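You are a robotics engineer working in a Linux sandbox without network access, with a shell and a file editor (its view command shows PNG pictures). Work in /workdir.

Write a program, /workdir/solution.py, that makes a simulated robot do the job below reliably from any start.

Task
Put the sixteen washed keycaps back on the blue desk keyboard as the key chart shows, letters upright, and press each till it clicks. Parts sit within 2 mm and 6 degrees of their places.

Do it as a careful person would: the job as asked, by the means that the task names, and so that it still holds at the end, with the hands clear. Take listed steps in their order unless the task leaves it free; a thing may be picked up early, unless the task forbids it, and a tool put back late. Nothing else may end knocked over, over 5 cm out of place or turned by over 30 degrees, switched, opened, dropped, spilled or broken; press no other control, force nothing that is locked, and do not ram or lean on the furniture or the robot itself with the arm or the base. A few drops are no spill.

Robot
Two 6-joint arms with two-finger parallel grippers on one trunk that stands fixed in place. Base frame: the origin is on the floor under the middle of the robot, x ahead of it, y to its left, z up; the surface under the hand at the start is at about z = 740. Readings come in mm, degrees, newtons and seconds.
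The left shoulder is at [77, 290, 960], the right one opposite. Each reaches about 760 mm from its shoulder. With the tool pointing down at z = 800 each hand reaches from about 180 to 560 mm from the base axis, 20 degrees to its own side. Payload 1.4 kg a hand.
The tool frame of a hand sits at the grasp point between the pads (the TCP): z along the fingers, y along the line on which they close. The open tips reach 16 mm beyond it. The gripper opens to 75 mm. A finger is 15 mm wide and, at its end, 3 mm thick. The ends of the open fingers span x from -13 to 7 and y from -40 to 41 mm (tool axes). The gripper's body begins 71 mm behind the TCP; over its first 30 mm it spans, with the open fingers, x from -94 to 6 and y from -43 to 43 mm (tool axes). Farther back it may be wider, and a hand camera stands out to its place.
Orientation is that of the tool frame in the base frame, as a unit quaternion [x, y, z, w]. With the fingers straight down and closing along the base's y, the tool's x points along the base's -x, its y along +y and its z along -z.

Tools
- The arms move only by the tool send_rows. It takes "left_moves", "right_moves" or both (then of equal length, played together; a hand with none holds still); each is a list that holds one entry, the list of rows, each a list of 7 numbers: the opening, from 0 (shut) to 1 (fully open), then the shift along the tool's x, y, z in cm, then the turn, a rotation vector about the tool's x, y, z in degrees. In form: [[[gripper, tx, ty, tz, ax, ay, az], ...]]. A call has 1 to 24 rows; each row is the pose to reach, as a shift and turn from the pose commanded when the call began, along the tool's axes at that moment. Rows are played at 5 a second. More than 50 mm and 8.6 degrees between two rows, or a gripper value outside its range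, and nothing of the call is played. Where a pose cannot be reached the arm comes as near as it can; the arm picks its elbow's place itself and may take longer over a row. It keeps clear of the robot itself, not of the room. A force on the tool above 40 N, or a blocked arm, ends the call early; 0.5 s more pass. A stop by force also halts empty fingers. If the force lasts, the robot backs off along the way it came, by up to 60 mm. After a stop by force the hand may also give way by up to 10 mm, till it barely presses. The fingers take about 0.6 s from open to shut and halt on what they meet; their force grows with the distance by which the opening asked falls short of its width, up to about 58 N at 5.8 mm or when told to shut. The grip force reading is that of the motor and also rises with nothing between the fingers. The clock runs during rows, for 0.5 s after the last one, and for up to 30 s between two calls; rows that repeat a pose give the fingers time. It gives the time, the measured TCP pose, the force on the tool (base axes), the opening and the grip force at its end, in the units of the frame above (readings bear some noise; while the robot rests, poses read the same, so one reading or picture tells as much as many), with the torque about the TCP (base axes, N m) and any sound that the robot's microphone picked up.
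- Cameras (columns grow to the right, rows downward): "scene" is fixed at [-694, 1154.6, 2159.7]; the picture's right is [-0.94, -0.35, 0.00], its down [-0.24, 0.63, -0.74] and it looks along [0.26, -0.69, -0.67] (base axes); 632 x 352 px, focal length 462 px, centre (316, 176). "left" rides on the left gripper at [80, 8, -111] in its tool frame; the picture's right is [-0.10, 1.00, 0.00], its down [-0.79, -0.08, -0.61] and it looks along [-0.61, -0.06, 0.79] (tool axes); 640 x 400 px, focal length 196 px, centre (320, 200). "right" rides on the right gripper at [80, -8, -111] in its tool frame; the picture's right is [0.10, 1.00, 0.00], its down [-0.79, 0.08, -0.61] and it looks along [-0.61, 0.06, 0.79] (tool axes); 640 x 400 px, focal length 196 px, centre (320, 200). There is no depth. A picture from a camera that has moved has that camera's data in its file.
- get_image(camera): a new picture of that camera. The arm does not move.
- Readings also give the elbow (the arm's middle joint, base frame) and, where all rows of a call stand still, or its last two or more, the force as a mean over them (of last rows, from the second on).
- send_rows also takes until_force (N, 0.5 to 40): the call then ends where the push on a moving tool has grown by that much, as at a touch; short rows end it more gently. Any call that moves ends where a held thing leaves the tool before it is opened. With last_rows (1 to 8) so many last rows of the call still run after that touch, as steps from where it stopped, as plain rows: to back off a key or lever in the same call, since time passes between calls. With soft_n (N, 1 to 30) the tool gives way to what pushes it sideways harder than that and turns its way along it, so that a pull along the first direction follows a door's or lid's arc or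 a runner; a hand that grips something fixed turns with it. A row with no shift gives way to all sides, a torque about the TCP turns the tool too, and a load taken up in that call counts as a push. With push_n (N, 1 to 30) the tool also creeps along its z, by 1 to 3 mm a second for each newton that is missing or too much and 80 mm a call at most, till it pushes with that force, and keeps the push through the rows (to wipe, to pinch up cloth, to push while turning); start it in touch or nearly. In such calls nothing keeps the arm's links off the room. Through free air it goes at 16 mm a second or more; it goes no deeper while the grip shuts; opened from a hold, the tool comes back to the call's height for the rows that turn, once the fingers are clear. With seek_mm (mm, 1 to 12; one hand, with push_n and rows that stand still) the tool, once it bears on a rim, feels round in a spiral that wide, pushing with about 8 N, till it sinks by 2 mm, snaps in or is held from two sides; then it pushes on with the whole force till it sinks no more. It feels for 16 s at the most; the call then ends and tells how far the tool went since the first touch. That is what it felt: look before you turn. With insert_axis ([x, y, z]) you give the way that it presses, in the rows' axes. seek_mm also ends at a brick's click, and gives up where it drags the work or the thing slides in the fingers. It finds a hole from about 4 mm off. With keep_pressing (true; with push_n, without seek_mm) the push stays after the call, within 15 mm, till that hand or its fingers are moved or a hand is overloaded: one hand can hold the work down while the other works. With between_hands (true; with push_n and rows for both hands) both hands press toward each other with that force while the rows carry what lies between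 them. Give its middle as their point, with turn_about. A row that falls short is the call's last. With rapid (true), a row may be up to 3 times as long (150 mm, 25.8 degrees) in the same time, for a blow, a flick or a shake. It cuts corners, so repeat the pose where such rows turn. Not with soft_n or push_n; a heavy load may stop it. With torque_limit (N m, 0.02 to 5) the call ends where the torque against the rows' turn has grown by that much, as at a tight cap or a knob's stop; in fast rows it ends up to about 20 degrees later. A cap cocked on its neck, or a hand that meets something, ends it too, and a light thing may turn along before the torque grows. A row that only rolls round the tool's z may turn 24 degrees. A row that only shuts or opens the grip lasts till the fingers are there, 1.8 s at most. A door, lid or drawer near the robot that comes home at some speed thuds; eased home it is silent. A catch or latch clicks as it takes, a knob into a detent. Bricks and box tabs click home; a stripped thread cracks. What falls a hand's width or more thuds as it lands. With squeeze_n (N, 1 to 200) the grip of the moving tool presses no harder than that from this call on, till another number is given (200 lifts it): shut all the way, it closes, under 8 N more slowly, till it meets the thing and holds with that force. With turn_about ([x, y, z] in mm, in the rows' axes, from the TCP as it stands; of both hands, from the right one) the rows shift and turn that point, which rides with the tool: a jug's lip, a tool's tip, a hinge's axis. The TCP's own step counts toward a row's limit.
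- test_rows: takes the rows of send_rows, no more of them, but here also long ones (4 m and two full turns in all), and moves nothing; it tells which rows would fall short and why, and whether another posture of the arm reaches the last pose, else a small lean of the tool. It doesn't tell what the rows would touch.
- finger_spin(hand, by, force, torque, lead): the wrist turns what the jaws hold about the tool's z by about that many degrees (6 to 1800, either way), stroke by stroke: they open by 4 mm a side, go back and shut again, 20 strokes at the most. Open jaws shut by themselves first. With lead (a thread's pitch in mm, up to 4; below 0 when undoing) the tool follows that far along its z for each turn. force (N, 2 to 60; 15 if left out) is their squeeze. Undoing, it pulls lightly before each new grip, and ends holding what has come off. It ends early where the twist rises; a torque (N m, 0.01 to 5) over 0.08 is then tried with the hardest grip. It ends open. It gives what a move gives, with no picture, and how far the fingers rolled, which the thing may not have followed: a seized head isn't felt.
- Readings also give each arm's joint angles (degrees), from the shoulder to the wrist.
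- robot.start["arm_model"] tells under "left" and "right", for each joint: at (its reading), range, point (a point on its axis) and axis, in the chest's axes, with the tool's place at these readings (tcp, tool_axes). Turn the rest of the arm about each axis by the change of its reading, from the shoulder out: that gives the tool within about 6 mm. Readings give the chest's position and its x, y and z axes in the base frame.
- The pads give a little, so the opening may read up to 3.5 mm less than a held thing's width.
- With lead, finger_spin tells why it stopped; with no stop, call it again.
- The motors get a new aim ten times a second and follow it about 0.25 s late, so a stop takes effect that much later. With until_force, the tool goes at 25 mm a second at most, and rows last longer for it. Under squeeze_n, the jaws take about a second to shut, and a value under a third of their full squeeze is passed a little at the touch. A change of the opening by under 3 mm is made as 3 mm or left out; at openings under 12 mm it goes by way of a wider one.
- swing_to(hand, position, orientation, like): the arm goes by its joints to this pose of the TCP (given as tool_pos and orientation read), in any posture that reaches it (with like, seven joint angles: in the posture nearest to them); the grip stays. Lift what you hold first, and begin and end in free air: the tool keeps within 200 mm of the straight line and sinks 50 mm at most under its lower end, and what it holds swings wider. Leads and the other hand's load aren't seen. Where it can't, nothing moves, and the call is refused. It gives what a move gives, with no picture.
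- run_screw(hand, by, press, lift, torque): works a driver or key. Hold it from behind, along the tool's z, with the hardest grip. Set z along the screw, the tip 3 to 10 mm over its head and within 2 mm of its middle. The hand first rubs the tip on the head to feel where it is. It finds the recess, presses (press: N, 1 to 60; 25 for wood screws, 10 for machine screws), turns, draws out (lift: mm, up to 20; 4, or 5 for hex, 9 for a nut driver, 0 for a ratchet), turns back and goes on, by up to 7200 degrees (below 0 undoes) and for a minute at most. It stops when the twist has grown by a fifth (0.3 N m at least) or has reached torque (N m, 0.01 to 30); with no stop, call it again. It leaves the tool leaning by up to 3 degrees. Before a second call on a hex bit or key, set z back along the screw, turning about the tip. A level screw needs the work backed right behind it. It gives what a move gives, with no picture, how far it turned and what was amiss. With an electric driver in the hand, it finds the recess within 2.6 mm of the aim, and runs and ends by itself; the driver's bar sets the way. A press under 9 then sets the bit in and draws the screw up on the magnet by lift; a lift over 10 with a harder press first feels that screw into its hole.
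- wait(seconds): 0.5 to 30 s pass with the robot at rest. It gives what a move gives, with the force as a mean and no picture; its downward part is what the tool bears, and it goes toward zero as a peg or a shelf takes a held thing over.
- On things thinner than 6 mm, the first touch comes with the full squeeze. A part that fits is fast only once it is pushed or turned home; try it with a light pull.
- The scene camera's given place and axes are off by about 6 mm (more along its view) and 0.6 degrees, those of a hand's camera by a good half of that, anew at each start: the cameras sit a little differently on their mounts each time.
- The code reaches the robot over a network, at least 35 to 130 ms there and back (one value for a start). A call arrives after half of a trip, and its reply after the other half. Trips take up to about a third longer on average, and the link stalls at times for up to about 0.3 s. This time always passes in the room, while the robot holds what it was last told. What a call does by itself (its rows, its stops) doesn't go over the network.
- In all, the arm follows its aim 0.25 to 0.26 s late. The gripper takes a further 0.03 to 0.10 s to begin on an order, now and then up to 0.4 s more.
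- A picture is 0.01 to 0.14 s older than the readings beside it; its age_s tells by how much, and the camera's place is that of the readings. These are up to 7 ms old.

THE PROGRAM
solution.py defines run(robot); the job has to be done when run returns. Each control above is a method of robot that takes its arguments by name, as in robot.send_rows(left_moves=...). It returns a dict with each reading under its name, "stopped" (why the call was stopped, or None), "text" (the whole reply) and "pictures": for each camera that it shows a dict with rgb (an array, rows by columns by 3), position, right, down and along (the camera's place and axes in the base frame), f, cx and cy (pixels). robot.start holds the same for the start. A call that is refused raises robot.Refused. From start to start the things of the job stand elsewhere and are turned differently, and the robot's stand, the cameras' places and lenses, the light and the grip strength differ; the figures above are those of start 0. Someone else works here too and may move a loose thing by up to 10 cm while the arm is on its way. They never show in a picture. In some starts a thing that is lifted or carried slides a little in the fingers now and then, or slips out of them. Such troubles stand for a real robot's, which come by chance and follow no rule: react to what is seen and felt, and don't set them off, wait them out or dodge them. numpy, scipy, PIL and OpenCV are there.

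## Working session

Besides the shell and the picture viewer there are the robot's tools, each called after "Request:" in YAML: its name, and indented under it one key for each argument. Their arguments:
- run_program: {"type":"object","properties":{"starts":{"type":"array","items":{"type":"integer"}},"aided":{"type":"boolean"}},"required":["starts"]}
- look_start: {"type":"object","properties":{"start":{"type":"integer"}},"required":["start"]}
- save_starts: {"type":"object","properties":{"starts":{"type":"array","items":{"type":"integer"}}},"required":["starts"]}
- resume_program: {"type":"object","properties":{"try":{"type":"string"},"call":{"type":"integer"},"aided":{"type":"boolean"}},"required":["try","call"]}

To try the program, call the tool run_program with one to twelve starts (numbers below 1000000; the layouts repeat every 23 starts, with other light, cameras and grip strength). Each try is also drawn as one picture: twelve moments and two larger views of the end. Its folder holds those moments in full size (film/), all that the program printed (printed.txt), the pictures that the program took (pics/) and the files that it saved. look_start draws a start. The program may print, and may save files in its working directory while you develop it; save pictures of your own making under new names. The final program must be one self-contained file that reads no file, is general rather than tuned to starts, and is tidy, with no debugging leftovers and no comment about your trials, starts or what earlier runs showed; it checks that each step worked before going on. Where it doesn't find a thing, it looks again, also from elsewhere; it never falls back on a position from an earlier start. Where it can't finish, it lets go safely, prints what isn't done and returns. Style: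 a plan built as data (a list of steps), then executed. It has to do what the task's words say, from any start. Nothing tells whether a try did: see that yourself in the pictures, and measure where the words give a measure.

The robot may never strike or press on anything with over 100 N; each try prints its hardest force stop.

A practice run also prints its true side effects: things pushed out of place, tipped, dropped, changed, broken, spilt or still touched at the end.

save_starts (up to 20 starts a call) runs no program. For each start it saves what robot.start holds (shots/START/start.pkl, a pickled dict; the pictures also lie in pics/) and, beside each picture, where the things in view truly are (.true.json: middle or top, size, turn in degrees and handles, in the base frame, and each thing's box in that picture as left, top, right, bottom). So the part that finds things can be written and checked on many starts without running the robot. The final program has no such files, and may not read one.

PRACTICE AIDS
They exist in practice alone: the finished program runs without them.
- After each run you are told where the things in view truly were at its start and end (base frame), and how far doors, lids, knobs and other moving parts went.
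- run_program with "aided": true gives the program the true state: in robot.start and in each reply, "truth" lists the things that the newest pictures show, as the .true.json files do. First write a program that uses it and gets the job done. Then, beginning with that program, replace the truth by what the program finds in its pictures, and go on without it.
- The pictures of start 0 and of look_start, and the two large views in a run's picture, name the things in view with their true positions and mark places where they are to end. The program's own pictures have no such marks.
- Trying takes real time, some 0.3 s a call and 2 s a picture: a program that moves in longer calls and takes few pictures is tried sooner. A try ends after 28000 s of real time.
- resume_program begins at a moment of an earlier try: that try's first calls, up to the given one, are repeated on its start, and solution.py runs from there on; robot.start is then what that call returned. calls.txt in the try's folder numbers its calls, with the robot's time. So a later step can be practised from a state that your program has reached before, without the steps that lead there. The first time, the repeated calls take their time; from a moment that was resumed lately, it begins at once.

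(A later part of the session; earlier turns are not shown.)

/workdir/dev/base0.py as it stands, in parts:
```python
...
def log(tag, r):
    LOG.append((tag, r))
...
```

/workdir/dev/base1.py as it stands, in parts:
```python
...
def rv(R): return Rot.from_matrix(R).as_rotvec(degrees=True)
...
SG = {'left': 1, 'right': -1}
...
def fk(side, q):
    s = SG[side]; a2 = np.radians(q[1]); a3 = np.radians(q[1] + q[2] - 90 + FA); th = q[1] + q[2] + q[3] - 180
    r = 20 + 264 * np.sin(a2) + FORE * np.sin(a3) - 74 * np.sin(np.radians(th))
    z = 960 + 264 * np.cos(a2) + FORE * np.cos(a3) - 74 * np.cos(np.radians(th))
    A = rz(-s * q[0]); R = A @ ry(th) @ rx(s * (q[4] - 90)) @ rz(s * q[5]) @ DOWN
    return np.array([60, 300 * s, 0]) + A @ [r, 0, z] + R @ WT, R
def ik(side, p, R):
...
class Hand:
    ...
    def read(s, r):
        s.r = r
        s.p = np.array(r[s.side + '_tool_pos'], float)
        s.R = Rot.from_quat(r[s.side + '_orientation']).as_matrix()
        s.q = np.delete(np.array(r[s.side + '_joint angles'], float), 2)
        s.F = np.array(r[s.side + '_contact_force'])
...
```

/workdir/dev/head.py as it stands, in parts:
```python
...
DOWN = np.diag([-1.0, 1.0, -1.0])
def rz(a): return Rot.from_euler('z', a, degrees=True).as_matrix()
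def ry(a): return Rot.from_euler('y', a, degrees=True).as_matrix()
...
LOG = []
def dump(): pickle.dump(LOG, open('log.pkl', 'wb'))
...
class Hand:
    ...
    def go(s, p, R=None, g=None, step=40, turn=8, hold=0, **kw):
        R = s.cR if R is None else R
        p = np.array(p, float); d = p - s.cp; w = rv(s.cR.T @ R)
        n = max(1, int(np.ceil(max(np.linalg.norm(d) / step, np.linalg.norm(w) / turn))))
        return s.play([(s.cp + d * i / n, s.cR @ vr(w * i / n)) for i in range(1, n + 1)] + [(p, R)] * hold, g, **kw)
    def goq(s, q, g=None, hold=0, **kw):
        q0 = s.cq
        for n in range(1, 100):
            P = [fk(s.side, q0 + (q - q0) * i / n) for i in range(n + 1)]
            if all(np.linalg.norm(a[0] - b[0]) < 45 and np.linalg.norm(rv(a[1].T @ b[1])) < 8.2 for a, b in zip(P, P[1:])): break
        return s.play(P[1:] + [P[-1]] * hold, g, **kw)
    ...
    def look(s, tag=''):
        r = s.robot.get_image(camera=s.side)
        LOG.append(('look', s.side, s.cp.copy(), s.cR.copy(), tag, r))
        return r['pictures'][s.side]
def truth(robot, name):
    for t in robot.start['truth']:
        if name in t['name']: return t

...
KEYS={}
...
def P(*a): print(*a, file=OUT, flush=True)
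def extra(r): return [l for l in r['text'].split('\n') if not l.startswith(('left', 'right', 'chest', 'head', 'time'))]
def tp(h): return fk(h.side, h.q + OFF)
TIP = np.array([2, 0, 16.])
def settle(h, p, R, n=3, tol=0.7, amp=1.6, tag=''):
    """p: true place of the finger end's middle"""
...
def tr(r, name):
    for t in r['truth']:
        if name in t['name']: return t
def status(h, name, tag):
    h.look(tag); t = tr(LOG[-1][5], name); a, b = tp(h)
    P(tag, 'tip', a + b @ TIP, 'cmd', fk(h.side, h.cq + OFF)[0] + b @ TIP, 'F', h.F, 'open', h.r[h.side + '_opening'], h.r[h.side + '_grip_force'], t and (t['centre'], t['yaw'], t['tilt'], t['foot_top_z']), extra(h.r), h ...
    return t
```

```bash
cd /workdir; cat $(ls -d runs/*/ | tail -1)/out.txt | grep -v "settle.*\[\]" | grep -v ^above | sed 's/cmd \[[^]]*\]//' | cut -c1-200
```

```text
===== letter g k 0
grip tip [268.23  67.15 746.18]  F [-0.2  0.5  1.4] open 15.4 5.9 ([269.0, 67.0, 745.0], -105.0, 0, [740.0, 751.0]) [] None
lift tip [266.55  67.57 800.61]  F [-0.2  0.6 -0.1] open 0.0 8.4 ([269.0, 69.0, 745.0], -106.0, 0, [740.0, 751.0]) ['stopped in row 2 (left hand): the held thing left the tool; the commanded pose is n
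===== letter c k None
===== letter m k 0
grip tip [326.7  319.09 743.67]  F [ 0.3  0.  -0.2] open 15.4 8.5 ([331.0, 316.0, 746.0], -64.0, 1, [740.0, 751.0]) [] None
lift tip [325.45 319.19 799.86]  F [ 0.6 -0.2 -3.4] open 15.4 8.4 ([330.0, 316.0, 801.0], -64.0, 1, [795.0, 806.0]) [] None
slot [396.54   3.52 772.  ]
hover tip [396.93   4.18 780.49]  F [-1.3  0.8 -0.3] open 15.4 8.7 ([398.0, 3.0, 781.0], -91.0, 1, [775.0, 787.0]) [] None
dz 0 tip [395.28   4.08 772.49]  F [-1.8  2.2 -0.8] open 15.4 9.0 ([397.0, 4.0, 773.0], -91.0, 1, [767.0, 778.0]) [] None
dz -3 tip [395.99   2.61 770.18]  F [ 3.6 -3.8 -0.5] open 15.4 8.5 ([397.0, 2.0, 770.0], -91.0, 1, [764.0, 776.0]) [] None
dz -6 tip [396.41   3.67 768.28]  F [ 3.  -1.  -0.1] open 15.4 8.2 ([397.0, 3.0, 768.0], -91.0, 1, [762.0, 774.0]) [] None
dz -9 tip [395.82   3.   766.17]  F [ 2.5 -2.6  0.6] open 15.4 8.3 ([397.0, 2.0, 766.0], -91.0, 1, [761.0, 772.0]) [] None
dz -12 tip [395.58   4.61 761.98]  F [-1.4  1.3  0.8] open 15.4 8.3 ([397.0, 4.0, 762.0], -91.0, 1, [756.0, 768.0]) [] None
dz -16 tip [395.97   4.28 761.93]  F [-4.  4.  0.] open 15.4 7.8 ([397.0, 4.0, 762.0], -91.0, 1, [756.0, 768.0]) [] None
dz -20 tip [396.67   5.06 761.27]  F [ 2.4 -2.8  4. ] open 15.4 8.5 ([397.0, 4.0, 762.0], -91.0, 1, [756.0, 768.0]) [] None
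dz -25 tip [396.46   4.91 760.76]  F [-0.1  0.9  5. ] open 15.4 7.3 ([397.0, 4.0, 762.0], -91.0, 2, [756.0, 768.0]) [] None
dz -30 tip [396.3    4.7  760.71]  F [-1.2 -0.8  7.2] open 15.4 8.4 ([397.0, 4.0, 762.0], -91.0, 2, [756.0, 768.0]) [] None
 settle err [ -0.99  -0.69 -27.29] F [ 2.4 -3.1  9.4] ['heard: snap']
dz -40 tip [396.07   4.74 759.29]  F [ 2.4 -3.1  9.4] open 15.4 7.9 ([397.0, 4.0, 761.0], -91.0, 1, [755.0, 766.0]) ['heard: snap'] None
open tip [393.99   5.15 758.66]  F [-3.2  0.7  8.6] open 20.3 0.1 ([397.0, 4.0, 761.0], -91.0, 0, [755.0, 766.0]) [] None
up tip [393.76   5.67 800.25]  F [-0.6  1.6 -2. ] open 20.3 0.2 ([396.0, 4.0, 761.0], -91.0, 0, [755.0, 766.0]) [] None
```

```bash
cd /workdir; cat > /tmp/t6.py <<'E'
exec(open('/workdir/dev/vis0.py').read())
def jac(side,q):
    p,R=fk(side,q); J=[]
    for j in range(6):
        d=np.zeros(6); d[j]=1e-3; a,b=fk(side,q+d); J.append(np.r_[(a-p)/1000,np.radians(rv(b@R.T))]/np.radians(1e-3))
    return np.array(J).T
for run in ('005_start7','012_start7','006_start7'):
  LG=pickle.load(open(f'/workdir/runs/{run}/log.pkl','rb'))
  for side in SG:
    D=[];T=[]
    for e in LG:
        if e[0]=='move' and e[1]==side:
            r=e[5]; q=np.delete(np.array(r[side+'_joint angles']),2); cq=ik(side,e[2],e[3])
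            if cq is None or np.abs(q-cq).max()>6: continue
            D.append(np.radians(q-cq)); T.append(jac(side,q).T@np.r_[r[side+'_contact_force'],r[side+'_torque']])
    if len(D)<10: continue
    D=np.array(D);T=np.array(T)
    print(run,side,len(D),[ (round(np.polyfit(D[:,j],T[:,j],1)[0],1), round(np.corrcoef(D[:,j],T[:,j])[0,1],2)) for j in range(6)])
E
python3 /tmp/t6.py | sed 's/np.float64//g'
```

```text
005_start7 left 132 [((31.6), (0.39)), ((13.9), (0.25)), ((42.0), (0.4)), ((-25.5), (-0.26)), ((6.1), (0.42)), ((2.3), (0.09))]
005_start7 right 119 [((41.4), (0.49)), ((19.0), (0.37)), ((48.9), (0.53)), ((-9.4), (-0.11)), ((8.0), (0.45)), ((6.5), (0.37))]
012_start7 left 34 [((48.5), (0.46)), ((68.0), (0.76)), ((77.5), (0.57)), ((0.7), (0.02)), ((1.2), (0.07)), ((3.3), (0.15))]
006_start7 left 107 [((25.0), (0.21)), ((4.7), (0.08)), ((-28.2), (-0.13)), ((34.8), (0.31)), ((6.8), (0.28)), ((9.1), (0.34))]
```

```bash
cd /workdir; cat dev/head.py > solution.py; cat >> solution.py <<'E'
def jac(side,q):
    p,R=fk(side,q); J=[]
    for j in range(6):
        d=np.zeros(6); d[j]=1e-3; a,b=fk(side,q+d); J.append(np.r_[(a-p)/1000,np.radians(rv(b@R.T))]/np.radians(1e-3))
    return np.array(J).T
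def run(robot):
    L = Hand(robot, 'left'); R = Hand(robot, 'right')
    R.goq(ik('right', [300, -400, 950], DOWN))
    rng = np.random.default_rng(0); D = []; T = []
    for p, Rp in (([330, 200, 741], DOWN), ([400, 220, 741], rz(-10) @ ry(-25) @ DOWN)):
        p = np.array(p, float)
        L.goq(ik('left', p + [0, 0, 60], Rp), g=0.25)
        settle(L, p + [0, 0, 4], Rp, 1); q0 = L.cq
        for i in range(14):
            F = np.array([rng.uniform(-5, 5), rng.uniform(-5, 5), -rng.uniform(10, 22), 0, 0, 0])
            dq = np.degrees(jac('left', q0).T @ F / [80, 80, 80, 40, 20, 20])
            L.goq(q0 + dq, hold=3)
            r = L.r; D.append(np.radians(L.q - L.cq)); T.append(jac('left', L.q).T @ np.r_[r['left_contact_force'], r['left_torque']])
            a, b = tp(L); P(F[:3], L.F, a + b @ TIP, rv(b @ Rp.T), extra(r))
        L.goq(q0); L.go(L.cp + [0, 0, 60])
    D = np.array(D); T = np.array(T)
    P([(round(float(np.polyfit(D[:, j], T[:, j], 1)[0]), 1), round(float(np.corrcoef(D[:, j], T[:, j])[0, 1]), 2)) for j in range(6)])
    # tolerance of the slot
    kb = truth(robot, 'keyboard'); name, key = 'letter m', 'M'; t = truth(robot, name); Rp = rz(t['yaw']) @ DOWN
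    L.goq(ik('left', np.array(t['centre']) + [0, 0, 80], Rp), g=0.4)
    t = status(L, name, 'above') or t; Rp = rz(t['yaw']) @ DOWN
    p = np.array([*t['centre'][:2], 743]) + [-2, 3.7, 0]
    settle(L, p + [0, 0, 16], Rp, 1); settle(L, p, Rp, 4)
    L.go(L.cp, g=0, hold=9, squeeze_n=8); status(L, name, 'grip')
    L.go(L.cp + [0, 0, 15], step=3); L.go(L.cp + [0, 0, 50]); status(L, name, 'lift')
    if L.r['left_opening'] > 5:
        Rs = rz(kb['yaw']) @ DOWN
        L.goq(ik('left', [396, 4, 830], Rs)); L.look(); kb = tr(LOG[-1][5], 'keyboard') or kb
        s = np.array([*kb['centre'][:2], 0]) + rz(kb['yaw']) @ [*KEYS[key][:2], 766 + 6]; P('slot', s)
        for dx, dy, da in ((-2, 0, 0), (-3.5, 0, 0), (3, 0, 0), (0, 2.5, 0), (0, -4, 0), (0, 0, 8), (-2.5, 0, 0)):
            P('== offset', dx, dy, da); o = np.array([dx - 1, dy + 1, 0])
            settle(L, s + o + [0, 0, 3], rz(da) @ Rs, 3); status(L, name, 'hover'); b = L.bias.copy()
            for dz in (-6, -14, -24):
                L.bias = b.copy(); settle(L, s + o + [0, 0, dz], rz(da) @ Rs, 1, tol=99, amp=1.3); status(L, name, 'dz %d' % dz)
            L.bias = b.copy()
            if dx != -2.5: L.go(L.cp + [0, 0, 35], step=6)
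        L.go(L.cp, hold=4, push_n=14); status(L, name, 'push')
        L.go(L.cp, g=0.27, hold=3); status(L, name, 'open')
        L.go(L.cp + [0, 0, 80]); status(L, name, 'up')
    dump()
E
```

```text
(no output)
```

Request:
run_program:
  starts: [7]
  aided: true

```text
start 7: the program ran to its end; ended at 224 s after 135 calls; force stops 0; side effects: none; picture: runs/013_start7/film.png
truly, at the start (base frame, mm): blue desk keyboard middle [416.0, 27.0, 753.0], turned -91.0 degrees; three keycap middle [273.0, -252.0, 745.0], turned -71.0 degrees; seven keycap middle [507.0, 49.0, 745.0], turned -119.0 degrees; back keycap middle [392.0, -319.0, 745.0], turned -92.0 degrees; tab keycap middle [264.0, -182.0, 745.0], turned 124.0 degrees; letter w keycap middle [581.0, -112.0, 745.0], turned -38.0 degrees; letter r keycap middle [544.0, 252.0, 745.0], turned 160.0 degrees; letter y keycap middle [495.0, 240.0, 745.0], turned 114.0 degrees; letter p keycap middle [308.0, -158.0, 745.0], turned -175.0 degrees; letter d keycap middle [595.0, 236.0, 745.0], turned -61.0 degrees; letter g keycap middle [268.0, 67.0, 745.0], turned -105.0 degrees; letter k keycap middle [460.0, -152.0, 745.0], turned 137.0 degrees; enter keycap middle [417.0, 294.0, 745.0], turned 106.0 degrees; letter c keycap middle [519.0, 141.0, 745.0], turned 124.0 degrees; letter b keycap middle [415.0, -183.0, 745.0], turned -3.0 degrees; letter m keycap middle [329.0, 316.0, 745.0], turned -64.0 degrees
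truly, at the end (base frame, mm): blue desk keyboard middle [416.0, 27.0, 753.0], turned -91.0 degrees; three keycap middle [273.0, -252.0, 745.0], turned -71.0 degrees; seven keycap middle [507.0, 49.0, 745.0], turned -119.0 degrees; back keycap middle [392.0, -319.0, 745.0], turned -92.0 degrees; tab keycap middle [264.0, -182.0, 745.0], turned 124.0 degrees; letter w keycap middle [581.0, -112.0, 745.0], turned -38.0 degrees; letter p keycap middle [308.0, -158.0, 745.0], turned -175.0 degrees; letter g keycap middle [268.0, 67.0, 745.0], turned -105.0 degrees; letter k keycap middle [460.0, -152.0, 745.0], turned 137.0 degrees; enter keycap middle [417.0, 294.0, 745.0], turned 106.0 degrees; letter b keycap middle [415.0, -183.0, 745.0], turned -3.0 degrees; space bar middle [572.0, -2.0, 745.0], turned 107.0 degrees; key chart middle [776.0, 128.0, 873.0], turned -86.0 degrees; green lithium cell middle [408.0, 410.0, 754.0], turned 0.0 degrees
```

```bash
cd /workdir; cat $(ls -d runs/*/ | tail -1)/out.txt | grep -v "settle.*\[\]" | grep -v ^above | awk 'NR>28 || NR%4==0' | sed 's/cmd \[[^]]*\]//; s/\[\] None//; s/\.0,/,/g' | cut -c1-170
```

```text
[  4.35   3.16 -10.03] [-1.3 -2.5  2.9] [327.78 202.04 737.89] [0.34 0.33 0.3 ] []
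[ -3.76   1.71 -17.77] [ 3.9 -2.2 12. ] [324.4  202.   736.93] [0.3  0.87 0.1 ] []
[  2.21   0.25 -13.72] [ 0.3 -1.2  4.7] [326.31 201.4  737.27] [0.21 0.59 0.1 ] []
[  3.9   -2.73 -17.48] [-4.4  1.9 12.3] [392.54 219.78 738.52] [ 0.1   1.29 -0.25] []
[  2.96  -2.69 -10.62] [-3.7  0.7  4.2] [393.73 221.13 739.5 ] [ 0.16  0.97 -0.1 ] []
[ -3.95   1.29 -21.13] [ 0.3 -0.6 21.3] [390.95 222.13 736.87] [ 0.29  1.14 -0.06] []
[ -0.03   0.29 -19.43] [-3.3 -0.3 17.1] [392.51 222.12 737.73] [ 0.22  1.06 -0.09] []
[(68.9, 0.94), (86.2, 0.95), (81.3, 0.93), (19.5, 0.8), (12.2, 0.91), (11.2, 0.76)]
grip tip [326.34 319.49 743.88]  F [ 1.3 -0.3  0.3] open 15.4 6.9 ([331, 316, 746.0], -64, 0, [740, 751.0]) 
lift tip [325.59 320.   804.49]  F [ 1.8 -0.3 -4.1] open 15.0 5.6 ([331, 316, 804.0], -64, 7, [798, 811.0]) 
slot [396.54   3.52 772.  ]
== offset -2 0 0
hover tip [393.13   5.46 774.97]  F [-1.2  2.2  0.1] open 0.0 9.0 ([376, 318, 745.0], 96, 180, [740, 751.0]) 
dz -6 tip [394.52   4.24 766.94]  F [-1.7  1.9 -0.6] open 0.0 8.7 ([376, 318, 745.0], 96, 180, [740, 751.0]) 
dz -14 tip [396.3    3.24 763.93]  F [ 1.9 -1.5  1.6] open 0.0 8.4 ([376, 318, 745.0], 96, 180, [740, 751.0]) 
dz -24 tip [396.07   3.85 762.91]  F [ 0.2 -1.2  4.9] open 0.0 8.4 ([376, 318, 745.0], 96, 180, [740, 751.0]) 
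== offset -3.5 0 0
hover tip [391.73   3.52 776.52]  F [ 0.8 -0.5  0. ] open 0.0 7.8 ([376, 318, 745.0], 96, 180, [740, 751.0]) 
dz -6 tip [391.36   4.8  765.86]  F [-1.2  0.9  0.5] open 0.0 8.2 ([376, 318, 745.0], 96, 180, [740, 751.0]) 
dz -14 tip [391.9    6.1  760.81]  F [-1.6  1.7  0.6] open 0.0 8.2 ([376, 318, 745.0], 96, 180, [740, 751.0]) 
dz -24 tip [392.02   5.33 759.93]  F [-1.   0.6  4.6] open 0.0 8.7 ([376, 318, 745.0], 96, 180, [740, 751.0]) 
== offset 3 0 0
hover tip [399.02   4.81 775.26]  F [ 1.8 -2.  -1.5] open 0.0 9.0 ([376, 318, 745.0], 96, 180, [740, 751.0]) 
dz -6 tip [398.47   4.99 766.71]  F [-1.5  0.8  0.9] open 0.0 8.1 ([376, 318, 745.0], 96, 180, [740, 751.0]) 
dz -14 tip [398.06   4.09 763.91]  F [-1.8  1.6  1.4] open 0.0 8.7 ([376, 318, 745.0], 96, 180, [740, 751.0]) 
dz -24 tip [398.73   5.02 763.14]  F [-2.9  2.5  4.4] open 0.0 8.7 ([376, 318, 745.0], 96, 180, [740, 751.0]) 
== offset 0 2.5 0
hover tip [395.45   7.14 774.67]  F [ 2.9 -2.5 -0.7] open 0.0 8.8 ([376, 318, 745.0], 96, 180, [740, 751.0]) 
dz -6 tip [396.06   6.44 768.77]  F [-1.8  2.1  0.8] open 0.0 8.6 ([376, 318, 745.0], 96, 180, [740, 751.0]) 
dz -14 tip [397.07   5.96 764.09]  F [-0.4  0.3  1.1] open 0.0 8.1 ([376, 318, 745.0], 96, 180, [740, 751.0]) 
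dz -24 tip [397.19   6.58 762.67]  F [-4.6  3.4  4.6] open 0.0 8.4 ([376, 318, 745.0], 96, 180, [740, 751.0]) 
== offset 0 -4 0
hover tip [393.76   2.34 775.23]  F [-4.6  5.6 -0.1] open 0.0 8.3 ([376, 318, 745.0], 96, 180, [740, 751.0]) 
dz -6 tip [397.02  -0.28 768.83]  F [-4.2  3.8  0.9] open 0.0 8.6 ([376, 318, 745.0], 96, 180, [740, 751.0]) 
dz -14 tip [396.91   0.3  763.92]  F [ 2.  -1.4  1.6] open 0.0 8.6 ([376, 318, 745.0], 96, 180, [740, 751.0]) 
dz -24 tip [397.58   0.43 763.39]  F [-0.7 -0.5  4.9] open 0.0 8.4 ([376, 318, 745.0], 96, 180, [740, 751.0]) 
== offset 0 0 8
hover tip [395.18   5.46 773.56]  F [ 1.2 -1.4 -0.6] open 0.0 8.4 ([376, 318, 745.0], 96, 180, [740, 751.0]) 
dz -6 tip [396.79   4.22 769.17]  F [-4.5  5.3  0.7] open 0.0 8.8 ([376, 318, 745.0], 96, 180, [740, 751.0]) 
dz -14 tip [398.23   1.68 763.57]  F [ 3.9 -4.2  1.4] open 0.0 8.6 ([376, 318, 745.0], 96, 180, [740, 751.0]) 
dz -24 tip [398.16   1.68 762.68]  F [-1.7  2.   3.4] open 0.0 8.5 ([376, 318, 745.0], 96, 180, [740, 751.0]) 
== offset -2.5 0 0
hover tip [393.19   5.08 774.82]  F [-1.6  2.3 -0.9] open 0.0 7.7 ([376, 318, 745.0], 96, 180, [740, 751.0]) 
dz -6 tip [393.23   3.09 768.24]  F [-2.9  3.8 -0.3] open 0.0 9.0 ([376, 318, 745.0], 96, 180, [740, 751.0]) 
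dz -14 tip [394.13   2.7  763.82]  F [ 4.6 -5.   0.6] open 0.0 8.9 ([376, 318, 745.0], 96, 180, [740, 751.0]) 
dz -24 tip [394.36   2.64 763.02]  F [-3.3  2.   3.3] open 0.0 8.4 ([376, 318, 745.0], 96, 180, [740, 751.0]) 
push tip [394.01   3.   761.87]  F [-7.2  5.  11.4] open 0.0 8.6 ([376, 318, 745.0], 96, 180, [740, 751.0]) 
open tip [393.99   3.47 764.41]  F [ 0.  -0.9  1.2] open 19.9 0.2 ([376, 318, 745.0], 96, 180, [740, 751.0]) 
up tip [392.39   3.64 802.45]  F [ 0.2 -0.9 -3.1] open 19.9 0.0 ([376, 318, 745.0], 96, 180, [740, 751.0]) 
```

View /workdir/v/a.png

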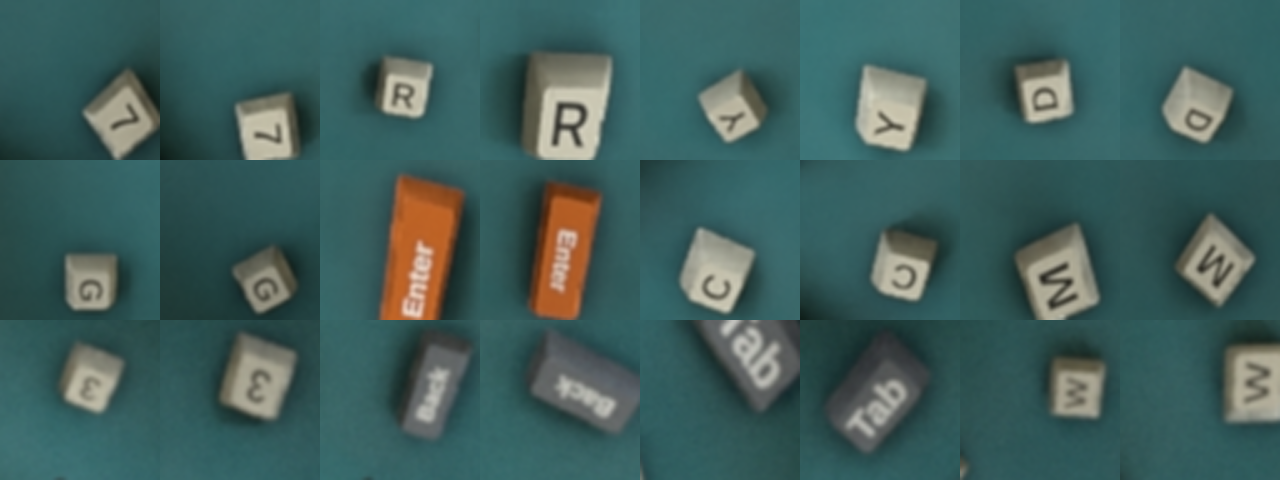

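```bash
cd /workdir; cat > /tmp/f1.py <<'E'
exec(open('/workdir/dev/vis0.py').read())
from scipy.special import erf
def cover(poly,px,blur):
    a=poly; b=np.roll(poly,-1,0); e=b-a; n=np.c_[-e[:,1],e[:,0]]/np.linalg.norm(e,axis=1)[:,None]
    if ((a.mean(0)-a[0])@n[0])<0: n=-n
    d=px@n.T-(a*n).sum(1)
    return (0.5+0.5*erf(d/blur/1.414)).prod(1)
def chan(rgb):
    a=rgb.astype(np.float32); g=(a[...,1]+a[...,2])/2; r=a[...,0]/np.maximum(g,1)
    al=np.median(r[(r<0.7)&(g>30)]); return a[...,0]-al*g
# sets of pictures with one mount
sets=[]
for s in (3,7,12,17):
  for side in SG:
    fs=sorted(glob.glob(f'/workdir/runs/005_start{s}/pics/*_{side}.png'))[1:]
    if len(fs)<6: continue
    med=np.median([chan(cv2.imread(f)[:,:,::-1]) for f in fs],0) if len(fs)>25 else np.percentile([chan(cv2.imread(f)[:,:,::-1]) for f in fs],20,axis=0)
    sets.append((s,side,med))
ims=[cv2.resize(np.clip(m[160:260,270:370]*4+40,0,255).astype(np.uint8),None,fx=3,fy=3,interpolation=cv2.INTER_CUBIC) for s,side,m in sets]
print([(a,b) for a,b,c in sets]); cv2.imwrite('/workdir/v/a.png',np.hstack(ims))
E
python3 /tmp/f1.py
cat dev/base1.py > solution.py; cat >> solution.py <<'E'
def run(robot):
    LOG.append(('start', robot.start))
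    H = {s: Hand(robot, s) for s in SG}
    for side in SG:
        H[side].goq(ik(side, [260, 330 * SG[side], 960], DOWN))
    for side in SG:
        h = H[side]
        h.goq(ik(side, [260, 380 * SG[side], 800], DOWN))
        for g in (1, .6, .3, .1):
            h.go(h.cp, g=g, hold=3); h.look('fingers')
        h.go(h.cp + [0, 0, 100])
    dump()
E
```

```text
[(3, 'left'), (7, 'left'), (7, 'right'), (12, 'left'), (17, 'left')]
```

Request:
run_program:
  starts: [3,7,15]

```text
start 3: the program ran to its end; ended at 22 s after 22 calls; force stops 0; side effects: none; picture: runs/014_start3/film.png
truly, at the start (base frame, mm): blue desk keyboard middle [417.0, 1.0, 753.0], turned -90.0 degrees; three keycap middle [217.0, -55.0, 745.0], turned -117.0 degrees; seven keycap middle [585.0, 22.0, 745.0], turned 131.0 degrees; back keycap middle [582.0, -154.0, 745.0], turned 110.0 degrees; tab keycap middle [217.0, 17.0, 745.0], turned 179.0 degrees; letter w keycap middle [336.0, -309.0, 745.0], turned 26.0 degrees; letter r keycap middle [301.0, 18.0, 745.0], turned 87.0 degrees; letter y keycap middle [234.0, 60.0, 745.0], turned -81.0 degrees; letter p keycap middle [407.0, -339.0, 745.0], turned -21.0 degrees; letter d keycap middle [295.0, 77.0, 745.0], turned 153.0 degrees; letter g keycap middle [448.0, -239.0, 745.0], turned 78.0 degrees; letter k keycap middle [579.0, -90.0, 745.0], turned -53.0 degrees; enter keycap middle [309.0, -140.0, 745.0], turned 173.0 degrees; letter c keycap middle [234.0, 233.0, 745.0], turned -130.0 degrees; letter b keycap middle [516.0, 158.0, 745.0], turned 131.0 degrees; letter m keycap middle [637.0, 200.0, 745.0], turned -65.0 degrees
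truly, at the end (base frame, mm): blue desk keyboard middle [417.0, 1.0, 753.0], turned -90.0 degrees; three keycap middle [217.0, -55.0, 745.0], turned -117.0 degrees; seven keycap middle [585.0, 22.0, 745.0], turned 131.0 degrees; back keycap middle [582.0, -154.0, 745.0], turned 110.0 degrees; tab keycap middle [217.0, 17.0, 745.0], turned 179.0 degrees; letter w keycap middle [336.0, -309.0, 745.0], turned 26.0 degrees; letter r keycap middle [301.0, 18.0, 745.0], turned 87.0 degrees; letter y keycap middle [234.0, 60.0, 745.0], turned -81.0 degrees; letter d keycap middle [295.0, 77.0, 745.0], turned 153.0 degrees; letter g keycap middle [448.0, -239.0, 745.0], turned 78.0 degrees; letter k keycap middle [579.0, -90.0, 745.0], turned -53.0 degrees; enter keycap middle [309.0, -140.0, 745.0], turned 173.0 degrees; letter c keycap middle [234.0, 233.0, 745.0], turned -130.0 degrees; letter b keycap middle [516.0, 158.0, 745.0], turned 131.0 degrees; letter m keycap middle [637.0, 200.0, 745.0], turned -65.0 degrees; space bar middle [466.0, 250.0, 745.0], turned 174.0 degrees

start 7: the program ran to its end; ended at 22 s after 22 calls; force stops 0; side effects: none; picture: runs/014_start7/film.png
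truly, at the start (base frame, mm): blue desk keyboard middle [416.0, 27.0, 753.0], turned -91.0 degrees; three keycap middle [273.0, -252.0, 745.0], turned -71.0 degrees; seven keycap middle [507.0, 49.0, 745.0], turned -119.0 degrees; back keycap middle [392.0, -319.0, 745.0], turned -92.0 degrees; tab keycap middle [264.0, -182.0, 745.0], turned 124.0 degrees; letter w keycap middle [581.0, -112.0, 745.0], turned -38.0 degrees; letter r keycap middle [544.0, 252.0, 745.0], turned 160.0 degrees; letter y keycap middle [495.0, 240.0, 745.0], turned 114.0 degrees; letter p keycap middle [308.0, -158.0, 745.0], turned -175.0 degrees; letter d keycap middle [595.0, 236.0, 745.0], turned -61.0 degrees; letter g keycap middle [268.0, 67.0, 745.0], turned -105.0 degrees; letter k keycap middle [460.0, -152.0, 745.0], turned 137.0 degrees; enter keycap middle [417.0, 294.0, 745.0], turned 106.0 degrees; letter c keycap middle [519.0, 141.0, 745.0], turned 124.0 degrees; letter b keycap middle [415.0, -183.0, 745.0], turned -3.0 degrees; letter m keycap middle [329.0, 316.0, 745.0], turned -64.0 degrees
truly, at the end (base frame, mm): blue desk keyboard middle [416.0, 27.0, 753.0], turned -91.0 degrees; three keycap middle [273.0, -252.0, 745.0], turned -71.0 degrees; seven keycap middle [507.0, 49.0, 745.0], turned -119.0 degrees; back keycap middle [392.0, -319.0, 745.0], turned -92.0 degrees; tab keycap middle [264.0, -182.0, 745.0], turned 124.0 degrees; letter w keycap middle [581.0, -112.0, 745.0], turned -38.0 degrees; letter r keycap middle [544.0, 252.0, 745.0], turned 160.0 degrees; letter y keycap middle [495.0, 240.0, 745.0], turned 114.0 degrees; letter p keycap middle [308.0, -158.0, 745.0], turned -175.0 degrees; letter d keycap middle [595.0, 236.0, 745.0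], turned -61.0 degrees; letter g keycap middle [268.0, 67.0, 745.0], turned -105.0 degrees; letter k keycap middle [460.0, -152.0, 745.0], turned 137.0 degrees; enter keycap middle [417.0, 294.0, 745.0], turned 106.0 degrees; letter c keycap middle [519.0, 141.0, 745.0], turned 124.0 degrees; letter b keycap middle [415.0, -183.0, 745.0], turned -3.0 degrees; letter m keycap middle [329.0, 316.0, 745.0], turned -64.0 degrees

start 15: the program ran to its end; ended at 20 s after 22 calls; force stops 0; side effects: none; picture: runs/014_start15/film.png
truly, at the start (base frame, mm): blue desk keyboard middle [424.0, 30.0, 753.0], turned -91.0 degrees; three keycap middle [411.0, -251.0, 745.0], turned 78.0 degrees; seven keycap middle [585.0, 268.0, 745.0], turned -36.0 degrees; back keycap middle [538.0, 143.0, 745.0], turned 131.0 degrees; tab keycap middle [536.0, 263.0, 745.0], turned -95.0 degrees; letter w keycap middle [313.0, 71.0, 745.0], turned -115.0 degrees; letter r keycap middle [210.0, 97.0, 745.0], turned -6.0 degrees; letter y keycap middle [450.0, 244.0, 745.0], turned -79.0 degrees; letter p keycap middle [479.0, -177.0, 745.0], turned -165.0 degrees; letter d keycap middle [622.0, 140.0, 745.0], turned 142.0 degrees; letter g keycap middle [625.0, -152.0, 745.0], turned 6.0 degrees; letter k keycap middle [307.0, -101.0, 745.0], turned 4.0 degrees; enter keycap middle [308.0, 254.0, 745.0], turned -161.0 degrees; letter c keycap middle [336.0, 12.0, 745.0], turned -23.0 degrees; letter b keycap middle [535.0, -271.0, 745.0], turned -29.0 degrees; letter m keycap middle [282.0, 145.0, 745.0], turned -136.0 degrees
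truly, at the end (base frame, mm): blue desk keyboard middle [424.0, 30.0, 753.0], turned -91.0 degrees; three keycap middle [411.0, -251.0, 745.0], turned 78.0 degrees; seven keycap middle [585.0, 268.0, 745.0], turned -36.0 degrees; back keycap middle [538.0, 143.0, 745.0], turned 131.0 degrees; tab keycap middle [536.0, 263.0, 745.0], turned -95.0 degrees; letter w keycap middle [313.0, 71.0, 745.0], turned -115.0 degrees; letter r keycap middle [210.0, 97.0, 745.0], turned -6.0 degrees; letter y keycap middle [450.0, 244.0, 745.0], turned -79.0 degrees; letter p keycap middle [479.0, -177.0, 745.0], turned -165.0 degrees; letter d keycap middle [622.0, 140.0, 745.0], turned 142.0 degrees; letter g keycap middle [625.0, -152.0, 745.0], turned 6.0 degrees; letter k keycap middle [307.0, -101.0, 745.0], turned 4.0 degrees; enter keycap middle [308.0, 254.0, 745.0], turned -161.0 degrees; letter c keycap middle [336.0, 12.0, 745.0], turned -23.0 degrees; letter m keycap middle [282.0, 145.0, 745.0], turned -136.0 degrees; space bar middle [451.0, 329.0, 745.0], turned 151.0 degrees
```

```bash
cd /workdir; ls; ls dev runs; cat dev/base1.py; cat dev/vis0.py
```

```text
dev
pics
runs
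shots
solution.py
start0
v
dev:
base0.py
base1.py
exp1.py
head.py
strip.py
views.pkl
vis0.py

runs:
002_start1
004_start3
005_start12
005_start17
005_start3
005_start7
006_start7
007_start7
008_start7
009_start3
010_start7
011_start7
012_start7
013_start7
014_start15
014_start3
014_start7
import numpy as np, cv2, time, pickle, os
from scipy.spatial.transform import Rotation as Rot
np.set_printoptions(precision=2, suppress=True, linewidth=200)
DOWN = np.diag([-1.0, 1.0, -1.0])
def rz(a): return Rot.from_euler('z', a, degrees=True).as_matrix()
def ry(a): return Rot.from_euler('y', a, degrees=True).as_matrix()
def rx(a): return Rot.from_euler('x', a, degrees=True).as_matrix()
def rv(R): return Rot.from_matrix(R).as_rotvec(degrees=True)
def vr(v): return Rot.from_rotvec(v, degrees=True).as_matrix()
LOG = []
def dump(): pickle.dump(LOG, open('log.pkl', 'wb'))
SG = {'left': 1, 'right': -1}
WT = np.array([44.0, 0, 166.3])
LO = np.array([-148, -88, 16, -88, 2, -118.]); HI = np.array([173, 118, 175, 88, 178, 118.])
FORE = np.hypot(245, 60); FA = np.degrees(np.arctan2(245, 60))
def fk(side, q):
    s = SG[side]; a2 = np.radians(q[1]); a3 = np.radians(q[1] + q[2] - 90 + FA); th = q[1] + q[2] + q[3] - 180
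    r = 20 + 264 * np.sin(a2) + FORE * np.sin(a3) - 74 * np.sin(np.radians(th))
    z = 960 + 264 * np.cos(a2) + FORE * np.cos(a3) - 74 * np.cos(np.radians(th))
    A = rz(-s * q[0]); R = A @ ry(th) @ rx(s * (q[4] - 90)) @ rz(s * q[5]) @ DOWN
    return np.array([60, 300 * s, 0]) + A @ [r, 0, z] + R @ WT, R
def ik(side, p, R):
    s = SG[side]; W = np.array(p) - R @ WT - [60, 300 * s, 960]
    az = np.degrees(np.arctan2(W[1], W[0])); M = rz(-az) @ R @ DOWN
    th = np.arctan2(M[0, 2], M[2, 2]); b = -np.arcsin(M[1, 2]); c = np.arctan2(M[1, 0], M[1, 1])
    r = np.hypot(W[0], W[1]) - 20 + 74 * np.sin(th); z = W[2] + 74 * np.cos(th)
    k = (r * r + z * z - 264 ** 2 - FORE ** 2) / (2 * 264 * FORE)
    if abs(k) > 1: return None
    e = np.arccos(k); a2 = np.degrees(np.arctan2(r, z) - np.arctan2(FORE * np.sin(e), 264 + FORE * np.cos(e)))
    q3 = np.degrees(e) + 90 - FA
    return np.array([-s * az, a2, q3, np.degrees(th) + 180 - a2 - q3, 90 + s * np.degrees(b), s * np.degrees(c)])
def ok(q, m=2): return q is not None and (q > LO + m).all() and (q < HI - m).all()

class Hand:
    def __init__(s, robot, side):
        s.robot, s.side = robot, side
        s.read(robot.start)
        s.cp, s.cR = s.p.copy(), s.R.copy()
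        s.g = 1.0
    def read(s, r):
        s.r = r
        s.p = np.array(r[s.side + '_tool_pos'], float)
        s.R = Rot.from_quat(r[s.side + '_orientation']).as_matrix()
        s.q = np.delete(np.array(r[s.side + '_joint angles'], float), 2)
        s.F = np.array(r[s.side + '_contact_force'])
    @property
    def cq(s): return ik(s.side, s.cp, s.cR)
    def play(s, poses, g=None, **kw):
        if g is not None: s.g = g
        for i in range(0, len(poses), 18):
            part = poses[i:i + 18]
            rows = [[float(v) for v in (s.g, *(s.cR.T @ (p - s.cp) / 10), *rv(s.cR.T @ R))] for p, R in part]
            r = s.robot.send_rows(**{s.side + '_moves': [rows]}, **kw)
            s.cp, s.cR = np.array(part[-1][0], float), part[-1][1]
            s.read(r)
            if 'now the measured one' in r['text']: s.cp, s.cR = s.p.copy(), s.R.copy()
            LOG.append(('move', s.side, s.cp.copy(), s.cR.copy(), s.g, r))
            if r['stopped']: break
        return r
    def go(s, p, R=None, g=None, step=40, turn=8, hold=0, **kw):
        R = s.cR if R is None else R
        p = np.array(p, float); d = p - s.cp; w = rv(s.cR.T @ R)
        n = max(1, int(np.ceil(max(np.linalg.norm(d) / step, np.linalg.norm(w) / turn))))
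        return s.play([(s.cp + d * i / n, s.cR @ vr(w * i / n)) for i in range(1, n + 1)] + [(p, R)] * hold, g, **kw)
    def goq(s, q, g=None, hold=0, **kw):
        q0 = s.cq
        for n in range(1, 100):
            P = [fk(s.side, q0 + (q - q0) * i / n) for i in range(n + 1)]
            if all(np.linalg.norm(a[0] - b[0]) < 45 and np.linalg.norm(rv(a[1].T @ b[1])) < 8.2 for a, b in zip(P, P[1:])): break
        return s.play(P[1:] + [P[-1]] * hold, g, **kw)
    def show(s, tag=''):
        r = s.r
        print(tag, 't', r['time'], 'cmd', s.cp.round(1), 'err', (s.p - s.cp).round(1), 'dq', s.q - s.cq, 'F', s.F, 'open', r[s.side + '_opening'], r[s.side + '_grip_force'], r['stopped'])
    def look(s, tag=''):
        r = s.robot.get_image(camera=s.side)
        LOG.append(('look', s.side, s.cp.copy(), s.cR.copy(), tag, r))
        return r['pictures'][s.side]
def truth(robot, name):
    for t in robot.start['truth']:
        if name in t['name']: return t
import numpy as np, cv2, json, glob, pickle, os
from scipy.spatial.transform import Rotation as Rot
from scipy.optimize import least_squares
exec(open('/workdir/dev/base1.py').read())
U=19.05
ROWS=[[('Esc',1)]+[(c,1) for c in '1234567890-=']+[('Back',2)],
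[('Tab',1.5)]+[(c,1) for c in 'QWERTYUIOP[]']+[('\\',1.5)],
[('Caps',1.75)]+[(c,1) for c in "ASDFGHJKL;'"]+[('Enter',2.25)],
[('Shift',2.25)]+[(c,1) for c in 'ZXCVBNM,./']+[('RShift',2.75)],
[('Ctrl',1.25),('Fn',1.25),('Alt',1.25),('Space',6.25),('RAlt',1.25),('RFn',1.25),('Menu',1.25),('RCtrl',1.25)]]
KEYS={}
for i,row in enumerate(ROWS):
    x=-7.5
    for n,w in row:
        KEYS[n]=((x+w/2)*U,(2-i)*U,w); x+=w
LOOSE='3 7 Back Tab W R Y P D G K Enter C B M Space'.split()
STEMS=[]
for n in LOOSE:
    for dx in {'Back':(-9.5,9.5),'Enter':(-11.9,11.9),'Space':(-50,0,50)}.get(n,(0,)):
        STEMS.append((KEYS[n][0]+dx,KEYS[n][1],n))
def loadpic(f):
    j=json.load(open(f[:-4]+'.json')); j['rgb']=cv2.imread(f)[:,:,::-1].copy()
    j['C']=np.array(j['position']); j['R']=Rot.from_matrix(np.array([j['right'],j['down'],j['along']]).T).as_matrix(); j['file']=f
    return j
def proj(C,R,X,f=196.5,cx=319.5,cy=199.5,k1=0):
    Y=(np.asarray(X)-C)@R; u=Y[...,:2]/Y[...,2:]
    u=u*(1+k1*(u**2).sum(-1,keepdims=True))
    return u*f+[cx,cy]
def reds(rgb):
    a=rgb.astype(np.float32)
    m=a[...,0]-np.maximum(a[...,1],a[...,2])-np.maximum(0,a[...,1]-a[...,2])*2
    n,l,st,c=cv2.connectedComponentsWithStats((m>25).astype(np.uint8))
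    out=[]
    for i in range(1,n):
        if 4<=st[i,4]<250:
            ys,xs=np.nonzero(l==i); w=(m[ys,xs]-20)**2; out.append((xs@w/w.sum(),ys@w/w.sum()))
    return np.array(out).reshape(-1,2)
def kbtruth(s):
    for c in ('left','right','scene'):
        for t in json.load(open(f'/workdir/shots/{s%23}/pics/000_{c}.true.json'))['things']:
            if 'keyboard' in t['name']: return t
XS=np.array([(x,y,-4.) for x,y,_ in STEMS])
MR={s:Rot.from_matrix(np.array([[-0.0974*SG[s],-0.787,-0.609],[0.9953,-0.0772*SG[s],-0.0596*SG[s]],[0,-0.612,0.7908]])).as_matrix() for s in SG}
def picd(p):
    p=dict(p); p['C']=np.array(p['position']); p['R']=Rot.from_matrix(np.array([p['right'],p['down'],p['along']]).T).as_matrix(); return p
def stempose(p,t,X=XS):
    K=rz(t['yaw']); c=np.array([*t['centre'][:2],766.]); C=K.T@(p['C']-c); R=K.T@p['R']
    pts=reds(p['rgb']); uv=proj(C,R,X); best=None
    for i in range(len(X)):
        for d in pts-uv[i]:
            if np.hypot(*d)>30: continue
            D=np.linalg.norm((uv+d)[:,None]-pts,axis=2).min(1); sc=np.exp(-D**2/50).sum()
            if best is None or sc>best[0]: best=(sc,d)
    if best is None: return None
    uv=uv+best[1]; x=np.zeros(6)
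    for th in (9,6,3,1.5,0.7):
        D=np.linalg.norm(uv[:,None]-pts,axis=2); j=D.argmin(1); g=D.min(1)<th
        if g.sum()<6: return None
        r=least_squares(lambda x:(proj(C+x[:3],vr(x[3:])@R,X[g])-pts[j[g]]).ravel(),x,loss='soft_l1',f_scale=.3); x=r.x
        uv=proj(C+x[:3],vr(x[3:])@R,X)
    return c+K@(C+x[:3]),K@vr(x[3:])@R,g.sum()
```

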